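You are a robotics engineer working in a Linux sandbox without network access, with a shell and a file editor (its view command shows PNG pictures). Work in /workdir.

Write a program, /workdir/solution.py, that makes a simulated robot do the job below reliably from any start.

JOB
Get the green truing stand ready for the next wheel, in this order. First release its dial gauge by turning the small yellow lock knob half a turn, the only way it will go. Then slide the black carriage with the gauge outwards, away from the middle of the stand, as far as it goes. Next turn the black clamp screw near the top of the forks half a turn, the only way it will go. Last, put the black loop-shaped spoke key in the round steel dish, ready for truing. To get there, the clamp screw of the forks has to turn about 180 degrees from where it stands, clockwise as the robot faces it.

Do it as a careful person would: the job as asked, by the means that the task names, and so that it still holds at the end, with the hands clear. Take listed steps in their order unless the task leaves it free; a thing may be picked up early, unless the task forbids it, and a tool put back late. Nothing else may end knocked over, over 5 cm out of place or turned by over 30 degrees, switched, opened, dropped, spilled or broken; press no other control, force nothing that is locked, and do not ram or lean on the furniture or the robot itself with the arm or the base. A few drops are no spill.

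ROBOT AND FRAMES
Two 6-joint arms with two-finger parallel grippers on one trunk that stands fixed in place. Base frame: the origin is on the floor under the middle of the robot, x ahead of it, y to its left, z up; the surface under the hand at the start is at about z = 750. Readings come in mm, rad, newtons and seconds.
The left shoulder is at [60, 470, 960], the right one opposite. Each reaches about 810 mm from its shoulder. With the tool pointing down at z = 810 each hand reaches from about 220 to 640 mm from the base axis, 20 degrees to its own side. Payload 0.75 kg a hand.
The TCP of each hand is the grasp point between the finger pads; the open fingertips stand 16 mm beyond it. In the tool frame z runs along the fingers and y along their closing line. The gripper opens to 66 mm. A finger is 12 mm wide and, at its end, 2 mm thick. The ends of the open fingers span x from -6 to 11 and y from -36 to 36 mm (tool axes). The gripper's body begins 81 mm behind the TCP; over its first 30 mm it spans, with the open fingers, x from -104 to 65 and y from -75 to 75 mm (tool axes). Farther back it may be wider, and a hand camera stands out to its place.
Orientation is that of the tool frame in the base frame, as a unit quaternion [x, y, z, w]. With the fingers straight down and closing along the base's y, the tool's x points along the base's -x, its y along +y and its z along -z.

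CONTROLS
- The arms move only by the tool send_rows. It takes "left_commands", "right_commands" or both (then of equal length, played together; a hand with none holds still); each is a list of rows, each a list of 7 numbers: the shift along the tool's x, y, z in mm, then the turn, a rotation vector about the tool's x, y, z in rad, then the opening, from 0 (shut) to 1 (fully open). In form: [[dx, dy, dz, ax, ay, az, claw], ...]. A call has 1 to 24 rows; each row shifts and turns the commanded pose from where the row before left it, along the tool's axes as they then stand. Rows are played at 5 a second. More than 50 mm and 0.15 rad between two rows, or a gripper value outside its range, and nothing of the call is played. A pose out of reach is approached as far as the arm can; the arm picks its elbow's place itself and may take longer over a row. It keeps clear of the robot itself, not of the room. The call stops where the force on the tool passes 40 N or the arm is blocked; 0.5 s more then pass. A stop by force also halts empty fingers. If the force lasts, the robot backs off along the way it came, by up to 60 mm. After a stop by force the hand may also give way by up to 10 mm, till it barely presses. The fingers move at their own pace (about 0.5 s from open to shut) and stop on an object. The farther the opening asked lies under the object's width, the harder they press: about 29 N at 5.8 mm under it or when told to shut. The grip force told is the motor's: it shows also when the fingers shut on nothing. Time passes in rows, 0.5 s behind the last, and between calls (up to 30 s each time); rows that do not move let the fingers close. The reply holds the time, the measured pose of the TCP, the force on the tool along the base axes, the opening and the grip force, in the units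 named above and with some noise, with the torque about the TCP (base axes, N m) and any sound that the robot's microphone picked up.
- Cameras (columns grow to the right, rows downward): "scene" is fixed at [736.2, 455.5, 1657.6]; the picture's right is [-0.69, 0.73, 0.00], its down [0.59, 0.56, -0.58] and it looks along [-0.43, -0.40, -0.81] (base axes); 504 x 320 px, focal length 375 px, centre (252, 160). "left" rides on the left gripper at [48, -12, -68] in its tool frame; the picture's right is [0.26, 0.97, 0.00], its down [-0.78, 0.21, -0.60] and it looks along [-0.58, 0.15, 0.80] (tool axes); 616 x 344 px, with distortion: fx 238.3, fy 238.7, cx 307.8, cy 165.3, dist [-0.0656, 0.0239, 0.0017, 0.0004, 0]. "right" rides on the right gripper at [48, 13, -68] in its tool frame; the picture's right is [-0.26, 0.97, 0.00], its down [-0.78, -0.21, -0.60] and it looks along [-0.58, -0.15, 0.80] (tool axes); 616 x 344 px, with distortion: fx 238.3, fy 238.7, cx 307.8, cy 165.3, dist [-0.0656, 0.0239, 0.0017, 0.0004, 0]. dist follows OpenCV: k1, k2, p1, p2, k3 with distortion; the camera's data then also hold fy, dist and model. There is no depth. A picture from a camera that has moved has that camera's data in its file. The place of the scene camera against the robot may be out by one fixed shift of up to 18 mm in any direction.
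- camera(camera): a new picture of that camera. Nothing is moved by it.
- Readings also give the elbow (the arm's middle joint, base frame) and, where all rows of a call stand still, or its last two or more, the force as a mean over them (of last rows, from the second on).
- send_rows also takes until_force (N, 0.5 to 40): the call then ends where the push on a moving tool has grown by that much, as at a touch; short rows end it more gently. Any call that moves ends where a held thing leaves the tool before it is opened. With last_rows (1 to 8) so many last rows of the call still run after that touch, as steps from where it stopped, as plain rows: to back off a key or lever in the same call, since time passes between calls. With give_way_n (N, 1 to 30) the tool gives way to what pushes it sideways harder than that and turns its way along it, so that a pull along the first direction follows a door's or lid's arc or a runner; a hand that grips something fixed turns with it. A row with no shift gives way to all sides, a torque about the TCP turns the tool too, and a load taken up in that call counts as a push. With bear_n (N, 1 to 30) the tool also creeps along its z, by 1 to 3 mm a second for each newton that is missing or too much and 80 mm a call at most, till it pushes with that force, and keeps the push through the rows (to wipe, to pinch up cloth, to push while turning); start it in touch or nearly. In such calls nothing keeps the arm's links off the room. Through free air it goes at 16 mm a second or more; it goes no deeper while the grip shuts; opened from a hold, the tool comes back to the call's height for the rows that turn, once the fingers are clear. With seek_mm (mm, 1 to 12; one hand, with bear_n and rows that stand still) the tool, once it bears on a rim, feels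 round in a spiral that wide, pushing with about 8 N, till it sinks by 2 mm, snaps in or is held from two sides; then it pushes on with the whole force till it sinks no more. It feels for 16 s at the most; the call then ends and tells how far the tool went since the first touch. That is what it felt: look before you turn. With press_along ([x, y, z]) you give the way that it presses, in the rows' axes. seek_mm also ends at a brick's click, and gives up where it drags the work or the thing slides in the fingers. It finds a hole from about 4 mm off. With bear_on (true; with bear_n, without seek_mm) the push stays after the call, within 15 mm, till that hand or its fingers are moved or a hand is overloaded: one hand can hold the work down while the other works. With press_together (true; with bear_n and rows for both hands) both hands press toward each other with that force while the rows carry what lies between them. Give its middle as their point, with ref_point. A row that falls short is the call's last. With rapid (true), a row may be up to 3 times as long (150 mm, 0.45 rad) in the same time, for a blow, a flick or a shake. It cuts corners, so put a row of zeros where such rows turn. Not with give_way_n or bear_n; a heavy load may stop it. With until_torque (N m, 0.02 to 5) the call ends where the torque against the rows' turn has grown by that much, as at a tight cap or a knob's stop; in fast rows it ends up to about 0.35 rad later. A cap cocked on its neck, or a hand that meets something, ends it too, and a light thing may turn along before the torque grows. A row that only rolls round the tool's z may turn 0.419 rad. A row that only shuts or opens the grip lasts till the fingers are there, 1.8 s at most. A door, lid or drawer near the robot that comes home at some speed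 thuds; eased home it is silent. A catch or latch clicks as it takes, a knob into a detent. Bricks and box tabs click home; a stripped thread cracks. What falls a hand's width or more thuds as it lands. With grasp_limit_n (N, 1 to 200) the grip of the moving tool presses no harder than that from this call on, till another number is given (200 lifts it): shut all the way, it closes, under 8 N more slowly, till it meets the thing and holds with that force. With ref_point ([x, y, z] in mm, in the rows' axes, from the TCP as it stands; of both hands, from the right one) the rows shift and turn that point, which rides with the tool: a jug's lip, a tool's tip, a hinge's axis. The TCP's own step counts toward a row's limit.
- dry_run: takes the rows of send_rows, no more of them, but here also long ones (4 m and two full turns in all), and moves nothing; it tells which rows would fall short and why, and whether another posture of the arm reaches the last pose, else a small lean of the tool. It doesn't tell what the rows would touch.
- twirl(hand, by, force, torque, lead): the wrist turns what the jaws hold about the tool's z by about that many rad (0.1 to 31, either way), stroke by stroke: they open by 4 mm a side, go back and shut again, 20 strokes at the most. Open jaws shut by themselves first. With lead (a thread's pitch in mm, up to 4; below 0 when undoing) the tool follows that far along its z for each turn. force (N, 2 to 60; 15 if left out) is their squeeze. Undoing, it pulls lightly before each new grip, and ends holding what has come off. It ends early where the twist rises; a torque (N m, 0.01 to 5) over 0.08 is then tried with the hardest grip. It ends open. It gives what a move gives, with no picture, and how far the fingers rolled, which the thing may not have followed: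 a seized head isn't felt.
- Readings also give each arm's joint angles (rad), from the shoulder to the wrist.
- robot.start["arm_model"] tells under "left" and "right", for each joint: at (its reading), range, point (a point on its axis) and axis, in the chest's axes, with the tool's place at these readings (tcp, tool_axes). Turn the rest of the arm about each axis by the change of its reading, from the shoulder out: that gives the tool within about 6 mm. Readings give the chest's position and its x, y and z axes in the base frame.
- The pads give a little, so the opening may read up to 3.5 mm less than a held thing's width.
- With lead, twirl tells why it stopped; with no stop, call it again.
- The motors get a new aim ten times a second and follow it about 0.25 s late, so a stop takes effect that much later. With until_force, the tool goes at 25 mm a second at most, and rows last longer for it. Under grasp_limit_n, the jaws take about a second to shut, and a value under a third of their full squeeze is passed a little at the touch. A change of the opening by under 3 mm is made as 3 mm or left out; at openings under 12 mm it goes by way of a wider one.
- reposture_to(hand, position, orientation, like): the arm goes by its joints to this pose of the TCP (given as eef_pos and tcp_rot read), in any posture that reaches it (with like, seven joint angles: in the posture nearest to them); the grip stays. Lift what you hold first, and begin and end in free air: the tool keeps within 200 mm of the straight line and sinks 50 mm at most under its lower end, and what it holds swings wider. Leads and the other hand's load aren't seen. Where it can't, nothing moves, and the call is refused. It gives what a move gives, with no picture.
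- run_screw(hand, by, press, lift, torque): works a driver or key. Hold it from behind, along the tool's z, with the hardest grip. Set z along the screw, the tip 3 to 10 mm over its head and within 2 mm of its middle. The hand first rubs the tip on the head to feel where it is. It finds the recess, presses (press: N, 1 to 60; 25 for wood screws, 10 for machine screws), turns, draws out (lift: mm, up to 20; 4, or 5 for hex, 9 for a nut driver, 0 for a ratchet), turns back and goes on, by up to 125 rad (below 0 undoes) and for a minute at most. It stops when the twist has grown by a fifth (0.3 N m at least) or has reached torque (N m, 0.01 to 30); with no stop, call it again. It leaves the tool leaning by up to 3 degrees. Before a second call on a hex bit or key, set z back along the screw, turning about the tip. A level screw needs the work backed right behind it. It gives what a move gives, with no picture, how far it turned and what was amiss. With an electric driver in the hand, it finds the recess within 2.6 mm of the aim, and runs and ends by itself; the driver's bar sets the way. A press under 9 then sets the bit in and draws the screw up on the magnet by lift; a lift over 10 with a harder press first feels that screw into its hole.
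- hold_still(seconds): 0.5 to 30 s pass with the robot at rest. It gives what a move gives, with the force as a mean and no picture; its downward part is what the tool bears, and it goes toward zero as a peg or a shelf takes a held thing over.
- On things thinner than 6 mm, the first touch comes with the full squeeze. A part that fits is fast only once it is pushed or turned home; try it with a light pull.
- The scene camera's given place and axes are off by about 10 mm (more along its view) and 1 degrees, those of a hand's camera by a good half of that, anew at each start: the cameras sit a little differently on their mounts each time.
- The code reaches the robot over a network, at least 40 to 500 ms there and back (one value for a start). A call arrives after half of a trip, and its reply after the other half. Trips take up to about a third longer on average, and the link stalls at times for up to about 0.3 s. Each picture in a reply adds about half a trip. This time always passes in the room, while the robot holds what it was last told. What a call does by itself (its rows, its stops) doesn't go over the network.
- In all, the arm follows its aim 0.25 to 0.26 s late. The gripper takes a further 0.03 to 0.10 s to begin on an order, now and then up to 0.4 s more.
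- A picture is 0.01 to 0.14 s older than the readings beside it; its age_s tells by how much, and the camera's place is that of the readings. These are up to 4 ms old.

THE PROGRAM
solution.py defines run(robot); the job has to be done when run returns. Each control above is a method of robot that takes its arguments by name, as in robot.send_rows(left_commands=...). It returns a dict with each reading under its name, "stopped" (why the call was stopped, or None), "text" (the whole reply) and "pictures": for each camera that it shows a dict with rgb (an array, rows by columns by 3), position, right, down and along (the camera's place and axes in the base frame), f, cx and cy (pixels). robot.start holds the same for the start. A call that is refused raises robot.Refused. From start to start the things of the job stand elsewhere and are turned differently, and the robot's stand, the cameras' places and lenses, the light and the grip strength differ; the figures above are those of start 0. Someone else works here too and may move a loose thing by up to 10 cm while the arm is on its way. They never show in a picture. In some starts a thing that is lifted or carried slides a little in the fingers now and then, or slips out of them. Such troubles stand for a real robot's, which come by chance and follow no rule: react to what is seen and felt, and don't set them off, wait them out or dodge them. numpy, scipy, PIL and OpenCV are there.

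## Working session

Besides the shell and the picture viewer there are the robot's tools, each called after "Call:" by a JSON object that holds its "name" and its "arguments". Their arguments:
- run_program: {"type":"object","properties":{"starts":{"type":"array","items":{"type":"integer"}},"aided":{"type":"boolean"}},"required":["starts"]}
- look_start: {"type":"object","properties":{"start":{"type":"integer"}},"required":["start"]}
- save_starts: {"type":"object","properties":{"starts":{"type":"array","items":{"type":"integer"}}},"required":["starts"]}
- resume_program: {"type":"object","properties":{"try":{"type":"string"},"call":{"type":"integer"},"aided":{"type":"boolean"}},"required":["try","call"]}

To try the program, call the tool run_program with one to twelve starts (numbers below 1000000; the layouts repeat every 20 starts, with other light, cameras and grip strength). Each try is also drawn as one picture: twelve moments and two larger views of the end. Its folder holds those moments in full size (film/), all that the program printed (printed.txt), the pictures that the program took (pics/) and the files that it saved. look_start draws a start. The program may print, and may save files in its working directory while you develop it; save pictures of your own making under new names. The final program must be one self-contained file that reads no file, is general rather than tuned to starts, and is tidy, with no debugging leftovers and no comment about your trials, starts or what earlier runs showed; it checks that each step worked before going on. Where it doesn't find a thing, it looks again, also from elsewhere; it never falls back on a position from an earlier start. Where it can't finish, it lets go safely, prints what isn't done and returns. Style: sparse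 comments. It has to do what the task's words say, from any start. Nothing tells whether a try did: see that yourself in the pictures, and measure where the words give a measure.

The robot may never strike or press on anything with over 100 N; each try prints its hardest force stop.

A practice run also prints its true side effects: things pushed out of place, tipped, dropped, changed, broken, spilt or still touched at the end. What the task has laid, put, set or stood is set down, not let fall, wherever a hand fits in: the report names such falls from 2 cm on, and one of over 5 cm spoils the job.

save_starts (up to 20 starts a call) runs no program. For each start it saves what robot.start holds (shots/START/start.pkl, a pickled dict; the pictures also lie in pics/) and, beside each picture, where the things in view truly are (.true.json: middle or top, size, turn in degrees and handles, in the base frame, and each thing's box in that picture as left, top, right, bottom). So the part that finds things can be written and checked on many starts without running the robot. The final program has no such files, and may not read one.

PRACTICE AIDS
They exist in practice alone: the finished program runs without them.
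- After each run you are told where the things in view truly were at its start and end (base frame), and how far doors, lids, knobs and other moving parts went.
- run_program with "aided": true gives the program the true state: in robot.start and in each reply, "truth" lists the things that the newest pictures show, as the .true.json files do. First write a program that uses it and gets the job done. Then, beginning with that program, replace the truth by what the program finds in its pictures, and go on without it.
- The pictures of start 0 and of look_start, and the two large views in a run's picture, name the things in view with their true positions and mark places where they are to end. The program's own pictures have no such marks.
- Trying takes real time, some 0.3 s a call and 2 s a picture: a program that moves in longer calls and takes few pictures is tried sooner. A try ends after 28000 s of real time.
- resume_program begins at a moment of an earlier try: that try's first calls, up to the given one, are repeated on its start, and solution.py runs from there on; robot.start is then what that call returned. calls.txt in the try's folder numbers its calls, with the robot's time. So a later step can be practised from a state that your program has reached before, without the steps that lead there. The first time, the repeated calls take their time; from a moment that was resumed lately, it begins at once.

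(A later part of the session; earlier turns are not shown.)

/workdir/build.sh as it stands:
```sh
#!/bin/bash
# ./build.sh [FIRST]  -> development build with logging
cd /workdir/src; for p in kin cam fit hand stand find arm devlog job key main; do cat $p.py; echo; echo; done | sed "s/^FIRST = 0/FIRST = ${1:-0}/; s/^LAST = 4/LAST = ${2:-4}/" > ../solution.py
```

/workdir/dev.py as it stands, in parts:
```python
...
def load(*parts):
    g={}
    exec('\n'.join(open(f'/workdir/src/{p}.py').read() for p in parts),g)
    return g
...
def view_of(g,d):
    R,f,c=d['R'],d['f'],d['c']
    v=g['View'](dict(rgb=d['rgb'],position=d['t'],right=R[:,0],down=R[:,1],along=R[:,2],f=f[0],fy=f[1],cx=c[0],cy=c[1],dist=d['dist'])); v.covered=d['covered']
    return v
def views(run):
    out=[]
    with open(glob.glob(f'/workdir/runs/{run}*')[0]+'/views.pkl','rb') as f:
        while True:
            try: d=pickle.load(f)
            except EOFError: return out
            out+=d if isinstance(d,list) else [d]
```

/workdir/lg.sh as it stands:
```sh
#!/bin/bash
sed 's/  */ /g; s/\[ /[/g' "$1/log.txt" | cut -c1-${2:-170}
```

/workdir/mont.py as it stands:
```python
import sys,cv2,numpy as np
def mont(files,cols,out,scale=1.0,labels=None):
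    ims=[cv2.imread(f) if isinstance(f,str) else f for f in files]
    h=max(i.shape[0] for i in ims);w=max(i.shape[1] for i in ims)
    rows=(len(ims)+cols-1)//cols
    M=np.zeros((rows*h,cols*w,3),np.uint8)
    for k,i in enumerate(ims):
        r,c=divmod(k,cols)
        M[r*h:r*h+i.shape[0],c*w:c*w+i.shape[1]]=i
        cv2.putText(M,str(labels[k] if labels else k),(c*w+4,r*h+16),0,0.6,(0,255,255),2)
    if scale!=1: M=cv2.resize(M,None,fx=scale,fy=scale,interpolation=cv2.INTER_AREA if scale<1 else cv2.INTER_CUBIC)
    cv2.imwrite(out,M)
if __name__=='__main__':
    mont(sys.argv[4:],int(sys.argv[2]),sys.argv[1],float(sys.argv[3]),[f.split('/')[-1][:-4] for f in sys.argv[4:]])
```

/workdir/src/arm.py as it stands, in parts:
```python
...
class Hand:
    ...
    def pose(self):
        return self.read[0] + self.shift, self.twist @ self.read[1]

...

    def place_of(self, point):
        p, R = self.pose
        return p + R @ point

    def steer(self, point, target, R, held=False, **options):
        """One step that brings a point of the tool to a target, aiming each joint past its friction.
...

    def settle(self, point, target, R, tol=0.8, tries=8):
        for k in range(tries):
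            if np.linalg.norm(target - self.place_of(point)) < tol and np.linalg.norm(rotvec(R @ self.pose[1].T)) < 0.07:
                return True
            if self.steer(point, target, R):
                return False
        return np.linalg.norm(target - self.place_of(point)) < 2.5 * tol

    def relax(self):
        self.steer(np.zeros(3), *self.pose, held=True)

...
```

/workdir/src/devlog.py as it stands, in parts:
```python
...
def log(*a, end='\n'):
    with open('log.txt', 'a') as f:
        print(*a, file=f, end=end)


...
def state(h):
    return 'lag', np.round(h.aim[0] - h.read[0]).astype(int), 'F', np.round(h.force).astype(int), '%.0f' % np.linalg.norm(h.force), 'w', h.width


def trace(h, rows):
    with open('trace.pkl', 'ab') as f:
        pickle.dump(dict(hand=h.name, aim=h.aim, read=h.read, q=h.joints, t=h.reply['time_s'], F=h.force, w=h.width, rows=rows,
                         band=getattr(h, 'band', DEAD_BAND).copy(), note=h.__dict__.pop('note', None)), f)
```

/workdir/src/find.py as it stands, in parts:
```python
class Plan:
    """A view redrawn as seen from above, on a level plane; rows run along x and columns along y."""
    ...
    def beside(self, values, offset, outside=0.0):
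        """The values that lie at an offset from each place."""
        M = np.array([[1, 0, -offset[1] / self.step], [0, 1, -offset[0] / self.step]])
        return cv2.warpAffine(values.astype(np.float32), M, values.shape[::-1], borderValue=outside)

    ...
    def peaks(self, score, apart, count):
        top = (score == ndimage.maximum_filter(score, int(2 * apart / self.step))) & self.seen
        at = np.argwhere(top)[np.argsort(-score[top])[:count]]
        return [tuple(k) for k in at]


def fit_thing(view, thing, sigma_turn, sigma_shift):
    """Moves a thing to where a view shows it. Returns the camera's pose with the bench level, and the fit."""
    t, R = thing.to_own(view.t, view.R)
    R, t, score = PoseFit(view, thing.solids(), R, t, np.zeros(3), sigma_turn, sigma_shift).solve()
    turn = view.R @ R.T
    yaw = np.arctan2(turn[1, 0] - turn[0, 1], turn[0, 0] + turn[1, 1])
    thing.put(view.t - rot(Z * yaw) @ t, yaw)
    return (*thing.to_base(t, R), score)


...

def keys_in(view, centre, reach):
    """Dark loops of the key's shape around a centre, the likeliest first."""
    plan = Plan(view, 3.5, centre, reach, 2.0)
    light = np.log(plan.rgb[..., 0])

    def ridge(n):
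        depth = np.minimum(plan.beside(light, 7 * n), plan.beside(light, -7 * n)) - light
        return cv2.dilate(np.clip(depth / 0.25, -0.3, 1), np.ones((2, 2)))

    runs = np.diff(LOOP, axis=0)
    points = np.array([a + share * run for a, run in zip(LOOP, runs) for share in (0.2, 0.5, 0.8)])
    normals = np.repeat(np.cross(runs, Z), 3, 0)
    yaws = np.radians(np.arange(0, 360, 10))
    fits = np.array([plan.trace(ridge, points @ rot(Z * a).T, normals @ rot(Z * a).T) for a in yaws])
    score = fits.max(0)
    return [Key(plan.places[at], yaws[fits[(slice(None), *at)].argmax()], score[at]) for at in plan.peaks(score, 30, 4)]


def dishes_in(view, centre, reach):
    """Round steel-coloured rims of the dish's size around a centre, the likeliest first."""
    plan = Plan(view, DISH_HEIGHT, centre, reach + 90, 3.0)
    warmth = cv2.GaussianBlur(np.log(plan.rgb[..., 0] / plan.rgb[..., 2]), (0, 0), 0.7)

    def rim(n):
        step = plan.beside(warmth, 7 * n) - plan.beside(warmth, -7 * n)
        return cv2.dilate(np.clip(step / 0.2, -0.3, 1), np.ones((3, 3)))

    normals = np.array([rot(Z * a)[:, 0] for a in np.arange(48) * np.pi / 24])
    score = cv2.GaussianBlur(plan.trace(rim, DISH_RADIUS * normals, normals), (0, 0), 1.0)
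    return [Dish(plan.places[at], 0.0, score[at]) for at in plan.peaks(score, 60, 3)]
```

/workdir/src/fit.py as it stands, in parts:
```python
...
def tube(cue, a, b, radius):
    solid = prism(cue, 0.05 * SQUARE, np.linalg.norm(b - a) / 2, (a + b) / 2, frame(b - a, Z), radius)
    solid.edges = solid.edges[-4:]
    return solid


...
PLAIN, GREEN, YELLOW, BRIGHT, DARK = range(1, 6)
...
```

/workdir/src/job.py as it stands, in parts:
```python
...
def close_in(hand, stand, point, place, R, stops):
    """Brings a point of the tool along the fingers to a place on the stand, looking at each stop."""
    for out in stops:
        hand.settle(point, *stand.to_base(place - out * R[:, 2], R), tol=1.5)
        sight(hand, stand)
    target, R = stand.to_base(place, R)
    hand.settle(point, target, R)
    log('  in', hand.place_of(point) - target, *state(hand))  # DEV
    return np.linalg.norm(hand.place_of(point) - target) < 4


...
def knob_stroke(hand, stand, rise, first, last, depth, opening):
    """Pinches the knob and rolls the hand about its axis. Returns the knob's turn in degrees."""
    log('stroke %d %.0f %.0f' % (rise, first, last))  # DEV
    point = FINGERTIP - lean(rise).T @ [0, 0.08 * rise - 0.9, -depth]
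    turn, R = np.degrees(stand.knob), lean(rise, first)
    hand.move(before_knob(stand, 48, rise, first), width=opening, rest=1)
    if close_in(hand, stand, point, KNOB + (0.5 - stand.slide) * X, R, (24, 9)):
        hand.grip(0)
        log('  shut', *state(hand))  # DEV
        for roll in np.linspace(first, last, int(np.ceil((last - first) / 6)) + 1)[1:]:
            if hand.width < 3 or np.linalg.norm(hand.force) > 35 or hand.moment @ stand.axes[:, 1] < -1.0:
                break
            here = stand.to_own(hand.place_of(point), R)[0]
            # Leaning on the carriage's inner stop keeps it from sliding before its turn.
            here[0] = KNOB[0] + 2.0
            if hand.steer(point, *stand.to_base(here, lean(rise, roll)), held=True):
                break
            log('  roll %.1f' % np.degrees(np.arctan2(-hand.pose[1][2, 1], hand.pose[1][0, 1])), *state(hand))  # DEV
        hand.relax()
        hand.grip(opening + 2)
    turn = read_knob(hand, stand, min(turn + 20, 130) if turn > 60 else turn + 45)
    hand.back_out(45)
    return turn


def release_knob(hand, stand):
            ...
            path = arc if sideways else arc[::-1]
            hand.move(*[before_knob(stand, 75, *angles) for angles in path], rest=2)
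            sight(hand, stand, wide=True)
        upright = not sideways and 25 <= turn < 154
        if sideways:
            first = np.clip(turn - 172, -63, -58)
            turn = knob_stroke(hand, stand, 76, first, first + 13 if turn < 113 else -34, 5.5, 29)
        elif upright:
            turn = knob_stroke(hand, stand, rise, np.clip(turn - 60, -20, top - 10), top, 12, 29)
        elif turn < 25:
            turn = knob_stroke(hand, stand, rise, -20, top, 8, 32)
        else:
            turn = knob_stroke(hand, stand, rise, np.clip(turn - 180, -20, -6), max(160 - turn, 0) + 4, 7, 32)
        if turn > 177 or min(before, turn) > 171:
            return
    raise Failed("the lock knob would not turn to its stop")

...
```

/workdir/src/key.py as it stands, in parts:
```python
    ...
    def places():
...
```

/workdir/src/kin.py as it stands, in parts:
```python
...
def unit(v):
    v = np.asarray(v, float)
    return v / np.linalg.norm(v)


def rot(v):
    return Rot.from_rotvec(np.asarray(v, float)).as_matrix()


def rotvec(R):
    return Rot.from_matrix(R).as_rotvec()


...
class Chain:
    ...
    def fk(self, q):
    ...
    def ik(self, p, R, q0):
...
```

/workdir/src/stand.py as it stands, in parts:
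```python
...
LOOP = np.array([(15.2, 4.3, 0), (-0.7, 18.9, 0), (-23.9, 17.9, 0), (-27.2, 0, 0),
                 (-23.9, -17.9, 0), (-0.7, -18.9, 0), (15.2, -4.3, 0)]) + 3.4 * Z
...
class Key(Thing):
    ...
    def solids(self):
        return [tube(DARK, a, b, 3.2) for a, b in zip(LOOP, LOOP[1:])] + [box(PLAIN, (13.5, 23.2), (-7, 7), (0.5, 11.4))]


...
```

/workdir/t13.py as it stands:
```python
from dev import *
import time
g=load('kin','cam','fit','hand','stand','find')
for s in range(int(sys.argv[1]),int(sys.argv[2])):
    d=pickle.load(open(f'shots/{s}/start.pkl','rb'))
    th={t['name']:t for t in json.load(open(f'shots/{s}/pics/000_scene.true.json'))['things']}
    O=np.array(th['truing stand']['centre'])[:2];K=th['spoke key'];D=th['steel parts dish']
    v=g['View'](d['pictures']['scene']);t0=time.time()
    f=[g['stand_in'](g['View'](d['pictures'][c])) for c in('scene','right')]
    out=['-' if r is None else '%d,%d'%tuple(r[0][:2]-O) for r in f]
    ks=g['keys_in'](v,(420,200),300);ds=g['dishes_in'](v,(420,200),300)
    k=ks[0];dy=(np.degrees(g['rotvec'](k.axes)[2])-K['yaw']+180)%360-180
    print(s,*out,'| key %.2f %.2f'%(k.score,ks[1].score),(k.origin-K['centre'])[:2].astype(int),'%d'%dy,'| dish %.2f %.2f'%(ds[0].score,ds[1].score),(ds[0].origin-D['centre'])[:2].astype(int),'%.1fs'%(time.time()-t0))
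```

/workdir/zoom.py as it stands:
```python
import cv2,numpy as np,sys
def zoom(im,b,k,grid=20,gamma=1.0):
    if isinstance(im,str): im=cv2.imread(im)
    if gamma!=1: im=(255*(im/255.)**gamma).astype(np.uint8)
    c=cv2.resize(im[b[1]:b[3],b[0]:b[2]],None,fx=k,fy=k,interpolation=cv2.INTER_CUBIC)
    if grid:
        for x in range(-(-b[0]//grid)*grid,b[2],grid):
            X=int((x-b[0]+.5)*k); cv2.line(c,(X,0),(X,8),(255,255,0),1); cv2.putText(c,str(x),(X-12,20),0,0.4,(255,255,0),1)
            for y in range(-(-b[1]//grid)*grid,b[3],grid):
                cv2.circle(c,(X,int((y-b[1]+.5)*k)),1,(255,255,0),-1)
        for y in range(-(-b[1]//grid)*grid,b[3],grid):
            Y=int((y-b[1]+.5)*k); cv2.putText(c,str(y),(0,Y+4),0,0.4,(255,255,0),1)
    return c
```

```bash
cd /workdir && cat >> dev.py <<'EOF'
def traces(run):
    out=[]
    with open(glob.glob(f'/workdir/runs/{run}*')[0]+'/trace.pkl','rb') as f:
        while True:
            try: out.append(pickle.load(f))
            except EOFError: return out
EOF
cat > t18.py <<'EOF'
from dev import *
g=load('kin')
run,s,a,b=sys.argv[1],int(sys.argv[2]),int(sys.argv[3]),int(sys.argv[4])
c=g['Chain'](pickle.load(open(f'shots/{s}/start.pkl','rb')),'left')
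T=[t for t in traces(run) if t['hand']=='left']
f=lambda v:' '.join('%4.0f'%(1e3*x) for x in v)
for i in range(max(a,1),min(b,len(T))):
    t,p=T[i],T[i-1]
    q=t['q'];fk=c.fk(q);gp=g['gap'](t['read'],t['aim'])
    qa,e=c.ik(fk[0]+gp[:3],g['rot'](gp[3:])@fk[1],q)
    lag=(qa-q)[c.live];dq=(q-p['q'])[c.live];n=t['note']
    if n is None: print(i,'move t%.0f'%t['t'],' '*36,'dq',f(dq[:3]),'lag',f(lag[:3]))
    else: print(i,'H' if n['held'] else 's','%4.1f'%np.linalg.norm(n['miss'][:3]),'need',f(n['need'][:3]),'plan',f(n['lag'][:3]),'dq',f(dq[:3]),'lag',f(lag[:3]),'| wr',f((dq-n['need'])[3:]),'lag',f(lag[3:]))
EOF
python3 t18.py 013 39 26 78
```

```text
26 s  0.9 need    0   -0   -3 plan    5    2   -4 dq    4    0   -4 lag    1    2   -7 | wr   -2   -1    5 lag   -7    4    9
27 s  2.0 need   -4   -0   -2 plan   -2    2   -7 dq   -5    2   -7 lag   -0    1   -0 | wr   -3    9    1 lag   -2   -7    5
28 s  1.1 need    1   -0    4 plan   -0    1    5 dq    0    0    0 lag    1    1    9 | wr    2    2   -1 lag   -6   -8    5
29 s  1.9 need    1   -0    3 plan    1    1    9 dq    0    0    0 lag    2    1   10 | wr   -1    0    2 lag   -6   -8    6
30 s  1.0 need    1   -0    2 plan    2    1   10 dq    0    0    6 lag    3    1    6 | wr    5    1   -5 lag   -8   -8    5
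31 s  1.6 need    1   -0   -4 plan    3    1   -3 dq    1    0   -2 lag    2   -1   -3 | wr    2    0    4 lag  -10  -11    5
32 s  1.4 need   -1   -0   -4 plan    2   -1   -3 dq    0    2   -4 lag    0   -1   -3 | wr   -9    2    1 lag    1   -0   -3
33 move t74                                      dq   -1    3   -5 lag    2   -5    2
34 H  2.0 need  -18   26  -68 plan   -2    7   -3 dq  -18   21  -59 lag   -3   12  -11 | wr   -1    2   -3 lag   -0    2    2
35 H  1.7 need  -20   38  -88 plan   -2    7   -3 dq  -21   33  -79 lag   -2   13  -11 | wr    1   -1   -5 lag   -2   -1    4
36 H  1.6 need  -19   45  -97 plan   -2    7   -3 dq  -21   44  -98 lag   -0    8   -3 | wr    3   11   -0 lag   -4   -9    3
37 H  1.1 need  -15   50 -101 plan   -2    7   -3 dq  -15   47  -97 lag   -2    9   -5 | wr   -2    3    1 lag   -0   -4    0
38 H  1.0 need  -16   61 -116 plan   -2    7   -3 dq  -16   61 -119 lag   -2    8   -3 | wr   -4    6    5 lag    2   -5   -1
39 H  0.7 need  -15   72 -134 plan   -2    7   -3 dq  -18   75 -143 lag   -1    1   11 | wr   -2   13    3 lag    5  -12   -3
40 H  0.0 need  -13   86 -157 plan   -2    7   -3 dq  -12   87 -164 lag   -2    6    3 | wr   -6    2   -2 lag    7   -1    4
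41 H  0.0 need    0    0    0 plan   -2    2    3 dq    0    7  -14 lag   -1   -3   13 | wr    2    7    7 lag   -1   -7   -2
42 move t89                                      dq   -2   -1    7 lag   -1   -3   11
43 s 45.0 need  -52  -89   68 plan   -2  -31   11 dq  -50  -74   59 lag   -3  -45   16 | wr    2    1    8 lag   -5    1   -8
44 move t98                                      dq  520 -494 1067 lag    4    8    9
45 move t101                                      dq    0  145 -126 lag   -0   15   -9
46 s 16.6 need  -17   51  -62 plan   -2   15   -9 dq  -18   54  -63 lag   -1   10   -8 | wr   -1   -4    1 lag   -6    0   -3
47 s  2.7 need    4   -0   -4 plan    2    2   -8 dq    4    0  -12 lag    3    2   -0 | wr   12   -8  -14 lag  -10    7   11
48 s  1.7 need    1   -0    7 plan    3    2    5 dq    0    0    7 lag    4    1    5 | wr   -3   -7    5 lag   -7   12    6
49 s 12.7 need  -17   32  -49 plan   -2    7   -3 dq  -18   32  -47 lag   -1    7   -5 | wr    4    0   -6 lag   -1    1    3
50 s  9.0 need  -11   25  -37 plan   -2    7   -5 dq  -12   23  -35 lag   -1   10   -7 | wr    1   -6   -6 lag    1    1    2
51 move t113                                      dq    0    1   -2 lag   -1    9   -6
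52 H  2.0 need  -15  -17  -19 plan   -2  -31   -3 dq  -12  -19  -12 lag   -4  -29   -8 | wr    3   -0    1 lag   -3   -3    3
53 H  1.9 need  -17  -14  -23 plan   -2  -31   -3 dq  -16  -16  -18 lag   -3  -28   -8 | wr   14   -5  -19 lag  -12   -0   17
54 H  2.0 need  -12   -0  -41 plan   -2  -12   -3 dq   -8   -5  -29 lag   -6   -8  -16 | wr  -10    5   -2 lag   12   -7   -4
55 H  0.0 need    0    0    0 plan   -2   -8   -3 dq    0    0    0 lag   -1   -7   -3 | wr    7    0   -7 lag   -5   -1    6
56 move t121                                      dq   -2    0    0 lag   -1   -7   -2
57 s 45.0 need   46 -132  153 plan    2  -31    5 dq   47 -132  148 lag    0  -31    9 | wr    4    1   -3 lag  -10    2    9
58 move t127                                      dq   26   45   39 lag    1   12   11
59 s 17.3 need  -15   49  -41 plan   -2   12   -3 dq  -16   52  -41 lag   -1   10   -4 | wr   -7   -9    5 lag  -13    3   15
60 s 14.3 need  -14   39  -59 plan   -2   10   -4 dq  -15   42  -57 lag   -1    7   -5 | wr  -10   -5   -4 lag   -6    8    6
61 s  2.2 need    3   -0   -5 plan    2    2   -5 dq    2    0   -9 lag    4    2   -1 | wr   12    1   -8 lag  -11    8   15
62 s  8.3 need  -10   22  -28 plan   -2    7   -3 dq  -11   19  -26 lag   -2   10   -5 | wr    6   -4  -13 lag  -13    1    7
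63 s  0.9 need   -2    0    0 plan   -2    2   -5 dq    0    4   -5 lag   -4   -2    1 | wr   -1    1   -7 lag  -12   -5   14
64 s  1.6 need    0   -0    1 plan   -4   -2    1 dq   -2    0   -2 lag   -3   -3    3 | wr    0   -5   12 lag    3    7    4
65 s  1.1 need    3   -0    2 plan    2   -3    5 dq    2    0    5 lag    3   -2    4 | wr   -1    2    4 lag   -2    5   -1
66 s  1.5 need    0   -0   -1 plan    3   -2    4 dq    2    2    0 lag    2   -2    1 | wr    7    2   -4 lag   -4   -5   -3
67 s  1.5 need   -1   -0   -3 plan    2   -2   -3 dq    2    0   -2 lag    0   -2   -4 | wr    2   -3   -8 lag   -5   -2    6
68 s  1.8 need   -2   -0   -2 plan   -2   -2   -4 dq    0    0   -3 lag   -4   -2   -4 | wr   -3    0   -4 lag   -3    2    9
69 s  1.5 need   -2   -0    1 plan   -4   -2   -4 dq   -6    0    0 lag   -1   -3   -2 | wr    2   -2   -2 lag   -4    4   10
70 move t147                                      dq    0    1    0 lag   -2   -4   -2
71 H  0.8 need  -22  -26  -20 plan   -2  -31   -3 dq  -21  -28  -11 lag   -3  -30  -12 | wr   -6   -4   12 lag    9    1  -14
72 H  1.8 need  -23  -13  -43 plan   -2  -31   -3 dq  -22  -15  -31 lag   -3  -29  -14 | wr   -0   -6   -2 lag    3    2   -2
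73 H  2.5 need  -25   -0  -59 plan   -2  -12   -3 dq  -20    0  -56 lag   -6  -12   -5 | wr   20    7  -27 lag  -20  -11   30
74 H  3.6 need  -31    5  -58 plan   -2    7   -3 dq  -22    1  -50 lag  -10   11  -13 | wr    9   13  -26 lag   -6   -7   22
75 H  0.0 need    0    0    0 plan   -2    2   -3 dq    0    0    0 lag   -3    2   -3 | wr   -1   -2    2 lag    2   -5   -5
76 move t158                                      dq   -2    0    0 lag   -1    3   -5
77 s 45.0 need   29 -139  138 plan    2  -31    5 dq   26 -137  143 lag    5  -33    1 | wr  -10   -8    7 lag   -1    9    3
```

```bash
cd /workdir && ./lg.sh runs/013_start39 100 | grep -E "^(stroke| knob| slide| in)" | sed 's/ true//; s/lag.*//' | tr '\n' ';'; echo; python3 t18.py 013 39 0 26 | cut -c1-112; python3 t18.py 013 39 96 135 | cut -c1-112
```

```text
 knob 0.1 (0.41) [0. 0. 0.];stroke 51 -20 21; in [0.1 -0.7 -0.2] ; knob 37.7 (0.52) [38.4 -0. 0. ];stroke 51 -20 21; in [-1.2 -0.2 -1. ] ; knob 111.8 (0.47) [110.7 0. 0. ];stroke 76 -60 -47; in [-0.1 0.1 0.4] ; knob 121.2 (0.52) [121.7 -0. 0. ];stroke 76 -58 -34; in [1.5 0.6 0.1] ; knob 142.0 (0.50) [142.7 -0. 0. ];stroke 76 -58 -34; in [0.4 0.4 0.3] ; knob 159.9 (0.53) [160.8 -0. 0. ];stroke 51 -20 4; in [-0.2 0.1 -0.4] ; knob 180.0 (0.57) [180. -0. 0.]; slide 0.5 (0.55) [180. -0. 0.]; in [-1.7 1.1 -1.1] ; slide 40.0 (0.60) [180. 40. 0.];
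1 move t14                                      dq   50  166 -128 lag   -0    5   -3
2 move t17                                      dq   93  -52  276 lag    2  -29    1
3 s 15.7 need   11   13  -43 plan    2    7   -3 dq   14   13  -44 lag    1    5   -3 | wr    1    3    3 lag   
4 s  2.8 need   -3   -0   -5 plan   -2    2   -3 dq    0    2    0 lag   -5    1   -6 | wr    1   -2   -2 lag   
5 s  1.9 need   -3   -0   -5 plan   -5    1   -6 dq   -6    0   -1 lag   -4    1  -10 | wr    3    1   -4 lag   
6 s  2.2 need    1   -0   -5 plan   -4    1  -10 dq    0    0   -6 lag   -2    0   -9 | wr  -12    3   16 lag   
7 s 17.4 need   17   50  -55 plan    2    7   -9 dq   16   51  -61 lag    2    7   -4 | wr   -8    8   12 lag   
8 s  9.2 need    7   27  -25 plan    2    7   -4 dq    7   31  -28 lag    4    2    2 | wr    0    5    2 lag   
9 s  1.3 need   -3   -0   -7 plan   -2    2   -3 dq   -2    2  -12 lag   -3   -0    1 | wr   -9    1   11 lag   
10 s  0.9 need   -2   -0   -2 plan   -3   -0   -3 dq   -1    2   -3 lag   -3   -1   -1 | wr   -0    1   -4 lag  
11 move t33                                      dq    0    0   -4 lag   -4   -2    2
12 H  1.6 need  -17   24  -59 plan   -2    7   -3 dq  -18   22  -58 lag   -2    9   -2 | wr  -13    8    4 lag  
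13 H  1.5 need  -20   36  -81 plan   -2    7   -3 dq  -19   34  -85 lag   -2    8   -1 | wr  -15   14    8 lag  
14 H  1.5 need  -19   43  -89 plan   -2    7   -3 dq  -19   43  -94 lag   -1    7    1 | wr  -13   13    8 lag  
15 H  1.4 need  -18   50  -97 plan   -2    7   -3 dq  -19   51 -103 lag   -2    6    5 | wr   -9   14    4 lag  
16 H  1.0 need  -17   58 -108 plan   -2    7   -3 dq  -18   61 -119 lag   -2    4    7 | wr   -6   14    0 lag  
17 H  0.7 need  -15   70 -128 plan   -2    7   -3 dq  -14   66 -124 lag   -2   11   -7 | wr   -5   -0  -14 lag  
18 H  0.1 need  -15   96 -173 plan   -2    7   -3 dq  -16   96 -178 lag   -3    7    2 | wr   -7    1  -10 lag  
19 H  0.0 need    0    0    0 plan   -2    2    2 dq    0    4   -7 lag   -2   -3   11 | wr    0    3    2 lag  
20 move t48                                      dq    0   14  -30 lag   -2  -15   37
21 s 45.0 need  -51  -88   66 plan   -2  -31   38 dq  -48  -81   96 lag   -4  -40   11 | wr    1   -2   -8 lag  
22 move t55                                      dq  137 -411  859 lag   -1  -37   13
23 s 14.1 need    7   15  -39 plan    2    7   -3 dq    7   15  -36 lag    2    7   -5 | wr    9   -1   -7 lag  
24 s 20.2 need   23   58  -68 plan    2    7   -5 dq   21   60  -67 lag    4    5   -7 | wr   13   -1  -17 lag  
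25 s  8.7 need    8   28  -36 plan    4    7   -7 dq    7   29  -38 lag    5    6   -4 | wr  -10    2   11 lag  
96 s 45.0 need   28 -139  139 plan    2  -31    5 dq   28 -134  132 lag    4  -35    8 | wr   -4    0    2 lag  
97 move t202                                      dq -381   91 -260 lag   -1    2    6
98 move t206                                      dq  117  -79  367 lag    0  -35    8
99 s 16.5 need   10    4  -36 plan    2    7   -3 dq    9    4  -31 lag    3    9   -9 | wr    3    4   -2 lag  
100 s  1.6 need    3    0   -0 plan    3    2   -9 dq    4    0   -2 lag    2    2   -7 | wr   -4   -6    4 lag 
101 s 18.1 need   13   56  -63 plan    2    7   -7 dq   14   52  -53 lag    1   12  -18 | wr    6   -1  -11 lag 
102 s  2.7 need   -1    5  -12 plan    1   12  -18 dq    0    7  -22 lag   -1    8   -8 | wr   -1    7    3 lag 
103 s  2.5 need   -5   -0    1 plan   -2    2   -8 dq   -2    2    0 lag   -4    1   -6 | wr   -6   -3    7 lag 
104 s  8.1 need    7   23  -21 plan    2    7   -6 dq    9   21  -19 lag    1    8   -6 | wr   -3    3    5 lag 
105 s  2.1 need    0    0    3 plan    1    2    5 dq    0    1   -2 lag    0    2    9 | wr   -6   12    5 lag 
106 s  1.6 need   -0    0    3 plan    0    2    9 dq    0    0    2 lag    0    1    9 | wr   -2  -11   -0 lag 
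107 s  2.0 need   -1    0    1 plan    0    1    9 dq    0    0    1 lag   -1    1    9 | wr  -10    4   11 lag 
108 s  1.6 need   -1    0   -2 plan   -1    1   -3 dq    0    0   -1 lag   -2    1   -2 | wr    9    2   -7 lag 
109 s  1.7 need   -2    0    1 plan   -2    1   -2 dq    0    0   -2 lag   -3    0   -0 | wr    6    3  -17 lag 
110 s  1.6 need   -2    0    2 plan   -3    0    5 dq   -2    0    0 lag   -3   -1    8 | wr  -10    1    3 lag 
111 move t228                                      dq    0    2    0 lag   -4    0    4
112 H  1.6 need  -21   26  -66 plan   -2    7   -3 dq  -19   21  -60 lag   -2   11   -8 | wr   -3    4    2 lag 
113 H  1.6 need  -17   29  -70 plan   -2    7   -3 dq  -16   26  -66 lag   -3   11   -6 | wr  -11    1   10 lag 
114 H  1.4 need  -18   35  -74 plan   -2    7   -3 dq  -19   33  -75 lag   -1    8   -2 | wr   -6   11    6 lag 
115 H  1.3 need  -14   37  -77 plan   -2    7   -3 dq  -13   30  -65 lag   -3   15  -18 | wr    2   -5  -10 lag 
116 H  1.4 need  -16   51 -101 plan   -2    7   -3 dq  -15   47  -92 lag   -4   11  -11 | wr   -2   -5   -7 lag 
117 H  0.0 need    0    0    0 plan   -2    2   -3 dq    0    2   -2 lag   -2    0   -0 | wr   -2    5    3 lag 
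118 move t239                                      dq    0    0   -2 lag   -1    0   -0
119 s 45.0 need  -45 -115  104 plan   -2  -31    5 dq  -42 -112  109 lag   -5  -37    4 | wr    2   -5    4 lag 
120 H  0.0 need    0    0    0 plan   -2  -12    5 dq    0   -2    3 lag   -2  -11    3 | wr    0    2    0 lag 
121 move t246                                      dq    0    2    0 lag   -2  -11    2
122 move t250                                      dq  -63 -199 -431 lag   -1  -24   -9
123 move t254                                      dq   47 -939 1105 lag   -3  -17   15
124 move t259                                      dq  -26  894 -464 lag   -0    7    7
125 move t263                                      dq   47  159 -117 lag   -1    5   -2
126 move t266                                      dq   46   82 -114 lag    0   10  -10
127 s 14.4 need   18   42  -61 plan    2   10  -10 dq   19   47  -68 lag    2    5   -3 | wr    1    3    5 lag 
128 s 18.3 need   16   53  -54 plan    2    7   -3 dq   17   54  -54 lag   -0    6   -3 | wr   -6    0    8 lag 
129 s 13.8 need    9   46  -52 plan    2    7   -3 dq   16   47  -51 lag   -5    8   -7 | wr   -7   -2   11 lag 
130 s  3.3 need   -6    0   -2 plan   -5    2   -7 dq   -4    2  -14 lag   -7   -1    5 | wr   -2    3    6 lag 
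131 s  3.1 need   -3    0    6 plan   -7   -1    5 dq   -3    0    4 lag   -8   -3   12 | wr    5   -3   -8 lag 
132 s  2.5 need   -1   -0    3 plan   -8   -3   12 dq   -2    2    0 lag   -5   -2   12 | wr   -3    2    5 lag 
133 s  1.8 need    3    0    2 plan    2   -2   12 dq    5   -2    7 lag   -0   -2    6 | wr   -1    2    2 lag 
134 s  3.5 need   -2   -0   -6 plan   -2   -2   -3 dq    0    3  -23 lag   -4   -6   15 | wr   -2    4    5 lag 
```

```bash
cd /workdir && python3 - <<'EOF'
s=open('src/arm.py').read()
a=s.index('    def settle');b=s.index('    def relax')
s=s[:a]+'''    def settle(self, point, target, R, tol=0.8):
        """Steers until the point is at the target, asking a little less of each further step."""
        for slack in np.arange(1, 3.2, 0.3):
            if (np.linalg.norm(target - self.place_of(point)) < tol * slack
                    and np.linalg.norm(rotvec(R @ self.pose[1].T)) < 0.07):
                return True
            if self.steer(point, target, R):
                break
        return False

'''+s[b:]
open('src/arm.py','w').write(s)
s=open('src/job.py').read()
s=s.replace('''    hand.settle(point, target, R)
    log('  in', hand.place_of(point) - target, *state(hand))  # DEV
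    return np.linalg.norm(hand.place_of(point) - target) < 4
''','''    for _ in range(2):
        if hand.settle(point, target, R):
            log('  in', hand.place_of(point) - target, *state(hand))  # DEV
            return True
        log('  NOT in', hand.place_of(point) - target, *state(hand))  # DEV
        hand.steer(point, target - 16 * R[:, 2], R)
    return False
''')
s=s.replace("np.linalg.norm(hand.force) > 35 or hand.moment @ stand.axes[:, 1] < -1.0:","hand.strained() or hand.moment @ stand.axes[:, 1] < -1.0:")
s=s.replace("np.clip(turn - 60, -20, top - 10)","np.clip(turn - 65, -20, top - 5)")
open('src/job.py','w').write(s)
s=open('src/arm.py').read()
s=s.replace('''    def place_of(''','''    def strained(self):
        """Whether the tool meets real resistance; the elbow's friction reads as a force along the arm."""
        along = unit(self.read[0] - 200 * self.read[1][:, 2] - self.shoulder)
        return np.linalg.norm(np.cross(self.force, along)) > 25 or np.linalg.norm(self.force) > 37.5

    def place_of(''')
open('src/arm.py','w').write(s)
s=open('src/find.py').read()
a=s.index('def keys_in');b=s.index('def dishes_in')
s=s[:a]+'''def keys_in(view, centre, reach, level=0.0):
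    """Dark grey loops of the key's shape around a centre, the likeliest first."""
    plan = Plan(view, level + 3.5, centre, reach, 2.0 if reach > 130 else 1.2)
    # Shadows keep the bench's red tint, so they stand out less than the key in this mix.
    light = np.log(plan.rgb[..., 0]) - 0.5 * np.log(plan.rgb[..., 2])

    def ridge(n):
        depth = np.minimum(plan.beside(light, 6 * n), plan.beside(light, -6 * n)) - light
        return np.tanh(np.maximum(depth, -0.05) / 0.2)

    runs = np.diff(LOOP, axis=0)
    points = np.array([a + share * run for a, run in zip(LOOP, runs) for share in (0.1, 0.5, 0.9)])
    normals = np.repeat(np.cross(runs, Z), 3, 0)
    yaws = np.radians(np.arange(0, 360, 7.5))
    fits = np.array([plan.trace(ridge, points @ rot(Z * a).T, normals @ rot(Z * a).T) for a in yaws])
    score = fits.max(0)
    return [Key(plan.places[at], yaws[fits[(slice(None), *at)].argmax()], score[at]) for at in plan.peaks(score, 30, 4)]


'''+s[b:]
open('src/find.py','w').write(s)
EOF
cat > t19.py <<'EOF'
from dev import *
import time
src='\n'.join(open(f'/workdir/src/{p}.py').read() for p in ('kin','cam','fit','hand','stand','find'))
G={}
for cue in ('DARK','GREEN'):
    G[cue]={};exec(src.replace('tube(DARK','tube('+cue),G[cue])
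g=G['DARK']
for run,idx in (('012_start23',(0,1,2,3,4,6)),('012_start27',(0,3,4,8)),('012_start39',(0,1,3,8,10,20))):
    V=[d for d in views(run) if d['tag']=='spot' and d['finder']=='keys_in']
    for i in idx:
        d=V[i];v=view_of(g,d);K=d['truth']['spoke key'];t0=time.time()
        ks=g['keys_in'](v,K['centre'],60,13*(K['centre'][2]>760));dt=time.time()-t0
        w=lambda y:(np.degrees(y)-K['yaw']+180)%360-180
        out='%s %2d h%3.0f T %.2f %.2f yaw %4.0f'%(run[-2:],i,v.t[2]-750,ks[0].score,ks[1].score if len(ks)>1 else 0,w(ks[0].yaw))
        for cue in G:
            k=G[cue]['Key'](ks[0].origin,ks[0].yaw);t,R,sc=G[cue]['fit_thing'](v,k,np.array([3,3,6.]),5.)
            out+=' | %s %.2f yaw %4.0f d%s dz %5.1f tilt%s'%(cue[0],sc,w(k.yaw),(k.origin-K['centre'])[:2].round(),t[2]-v.t[2],np.degrees(g['rotvec'](R@v.R.T))[:2].round(1))
        print(out,'%.1fs'%dt)
EOF
python3 t19.py; python3 t13.py 0 40 | awk '{print $1,$6,$7,$8,$9,$10,$11}' | tr '\n' ';' | sed 's/|[^;]*//g'
```

```text
23  0 h232 T 0.77 0.27 yaw   -9 | D 0.49 yaw   -6 d[ 5. -2.] dz   0.2 tilt[ 0.1 -0.2] | G 0.52 yaw   -9 d[ 5. -5.] dz   0.5 tilt[-0.3 -0.1] 0.0s
23  1 h144 T 0.78 0.31 yaw   -9 | D 0.60 yaw   -6 d[4. 1.] dz   2.6 tilt[0.2 0.4] | G 0.57 yaw   -6 d[4. 1.] dz   3.4 tilt[0.3 0.2] 0.0s
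23  2 h106 T 0.79 0.28 yaw   -9 | D 0.53 yaw   -8 d[5. 0.] dz   0.4 tilt[ 0.4 -0.9] | G 0.49 yaw   -6 d[2. 1.] dz   1.6 tilt[0.3 0.3] 0.0s
23  3 h224 T 0.64 0.31 yaw  -14 | D 0.35 yaw  -13 d[  3. -10.] dz  -1.8 tilt[0.  0.2] | G 0.11 yaw  -13 d[-0. -7.] dz   0.9 tilt[-0. -0.] 0.0s
23  4 h231 T 0.64 0.31 yaw  -14 | D 0.39 yaw  -12 d[ 5. -9.] dz  -1.2 tilt[0.1 0.3] | G 0.12 yaw  -15 d[  6. -11.] dz  -1.2 tilt[-0.1  0. ] 0.0s
23  6 h232 T 0.59 0.40 yaw   -6 | D 0.30 yaw   -7 d[ -2. -28.] dz  -2.2 tilt[0.1 0.1] | G 0.06 yaw   -6 d[ -4. -29.] dz  -0.7 tilt[0.  0.1] 0.0s
27  0 h242 T 0.92 0.30 yaw    5 | D 0.54 yaw    4 d[-1.  6.] dz   0.7 tilt[-0.2 -0.4] | G 0.60 yaw    5 d[-3.  6.] dz  -0.1 tilt[-0.2 -0. ] 0.0s
27  3 h244 T 0.77 0.29 yaw    5 | D 0.48 yaw    5 d[6. 8.] dz  -0.6 tilt[-0.3 -0.3] | G 0.53 yaw    4 d[7. 6.] dz  -2.0 tilt[-0.6 -0.5] 0.0s
27  4 h245 T 0.79 0.28 yaw    5 | D 0.46 yaw    4 d[12. -3.] dz   1.0 tilt[-0.2 -0.4] | G 0.45 yaw    6 d[ 6. -4.] dz  -0.5 tilt[0.1 0.3] 0.0s
27  8 h244 T 0.92 0.31 yaw    5 | D 0.58 yaw    4 d[-3.  7.] dz   0.6 tilt[-0.2 -0.2] | G 0.60 yaw    5 d[-4.  6.] dz   0.2 tilt[-0.3  0. ] 0.0s
39  0 h219 T 0.87 0.28 yaw   -2 | D 0.53 yaw   -4 d[4. 0.] dz   1.1 tilt[-0.1 -0.3] | G 0.55 yaw   -1 d[4. 1.] dz   0.1 tilt[ 0.2 -0.2] 0.0s
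39  1 h120 T 0.82 0.28 yaw   -9 | D 0.42 yaw  -10 d[ 1. -2.] dz   1.7 tilt[ 0.3 -0. ] | G 0.41 yaw   -7 d[ 0. -2.] dz  -0.5 tilt[ 0.5 -0.5] 0.0s
39  3 h119 T 0.83 0.28 yaw   -9 | D 0.42 yaw  -10 d[ 2. -2.] dz   1.2 tilt[ 0.2 -0.2] | G 0.43 yaw   -6 d[-0. -3.] dz  -0.2 tilt[ 0.6 -0.3] 0.0s
39  8 h118 T 0.87 0.28 yaw   -9 | D 0.42 yaw  -10 d[ 1. -5.] dz   1.2 tilt[-1.   0.4] | G 0.40 yaw   -7 d[-1. -2.] dz  -2.1 tilt[ 0.9 -0.2] 0.0s
39 10 h118 T 0.87 0.28 yaw   -9 | D 0.42 yaw   -9 d[ 1. -3.] dz   1.3 tilt[-0.3  0.5] | G 0.42 yaw   -6 d[-1. -7.] dz  -2.7 tilt[-0.8 -0.4] 0.0s
39 20 h219 T 0.87 0.32 yaw   -2 | D 0.53 yaw   -4 d[ 5. -1.] dz   0.5 tilt[-0.3 -0.4] | G 0.52 yaw   -1 d[4. 0.] dz  -0.1 tilt[ 0.  -0.1] 0.0sTraceback (most recent call last):
  File "/workdir/t13.py", line 10, in <module>
    out=['-' if r is None else '%d,%d'%tuple(r[0][:2]-O) for r in f]
                                             ~^^^
TypeError: 'Stand' object is not subscriptable
```

```bash
cd /workdir && wc -l src/*.py && cat build.sh
```

```text
  175 src/arm.py
  154 src/arm_old.py
   61 src/cam.py
   34 src/devlog.py
   82 src/e1.py
   86 src/e2.py
   57 src/e3.py
   37 src/e4.py
   48 src/e5.py
   56 src/e6.py
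   62 src/e7.py
   21 src/e8.py
  102 src/find.py
  243 src/fit.py
   33 src/hand.py
  223 src/job.py
  201 src/job_old.py
  215 src/key.py
   80 src/kin.py
   50 src/main.py
  104 src/stand.py
 2124 total
#!/bin/bash
# ./build.sh [FIRST]  -> development build with logging
cd /workdir/src; for p in kin cam fit hand stand find arm devlog job key main; do cat $p.py; echo; echo; done | sed "s/^FIRST = 0/FIRST = ${1:-0}/; s/^LAST = 4/LAST = ${2:-4}/" > ../solution.py
```

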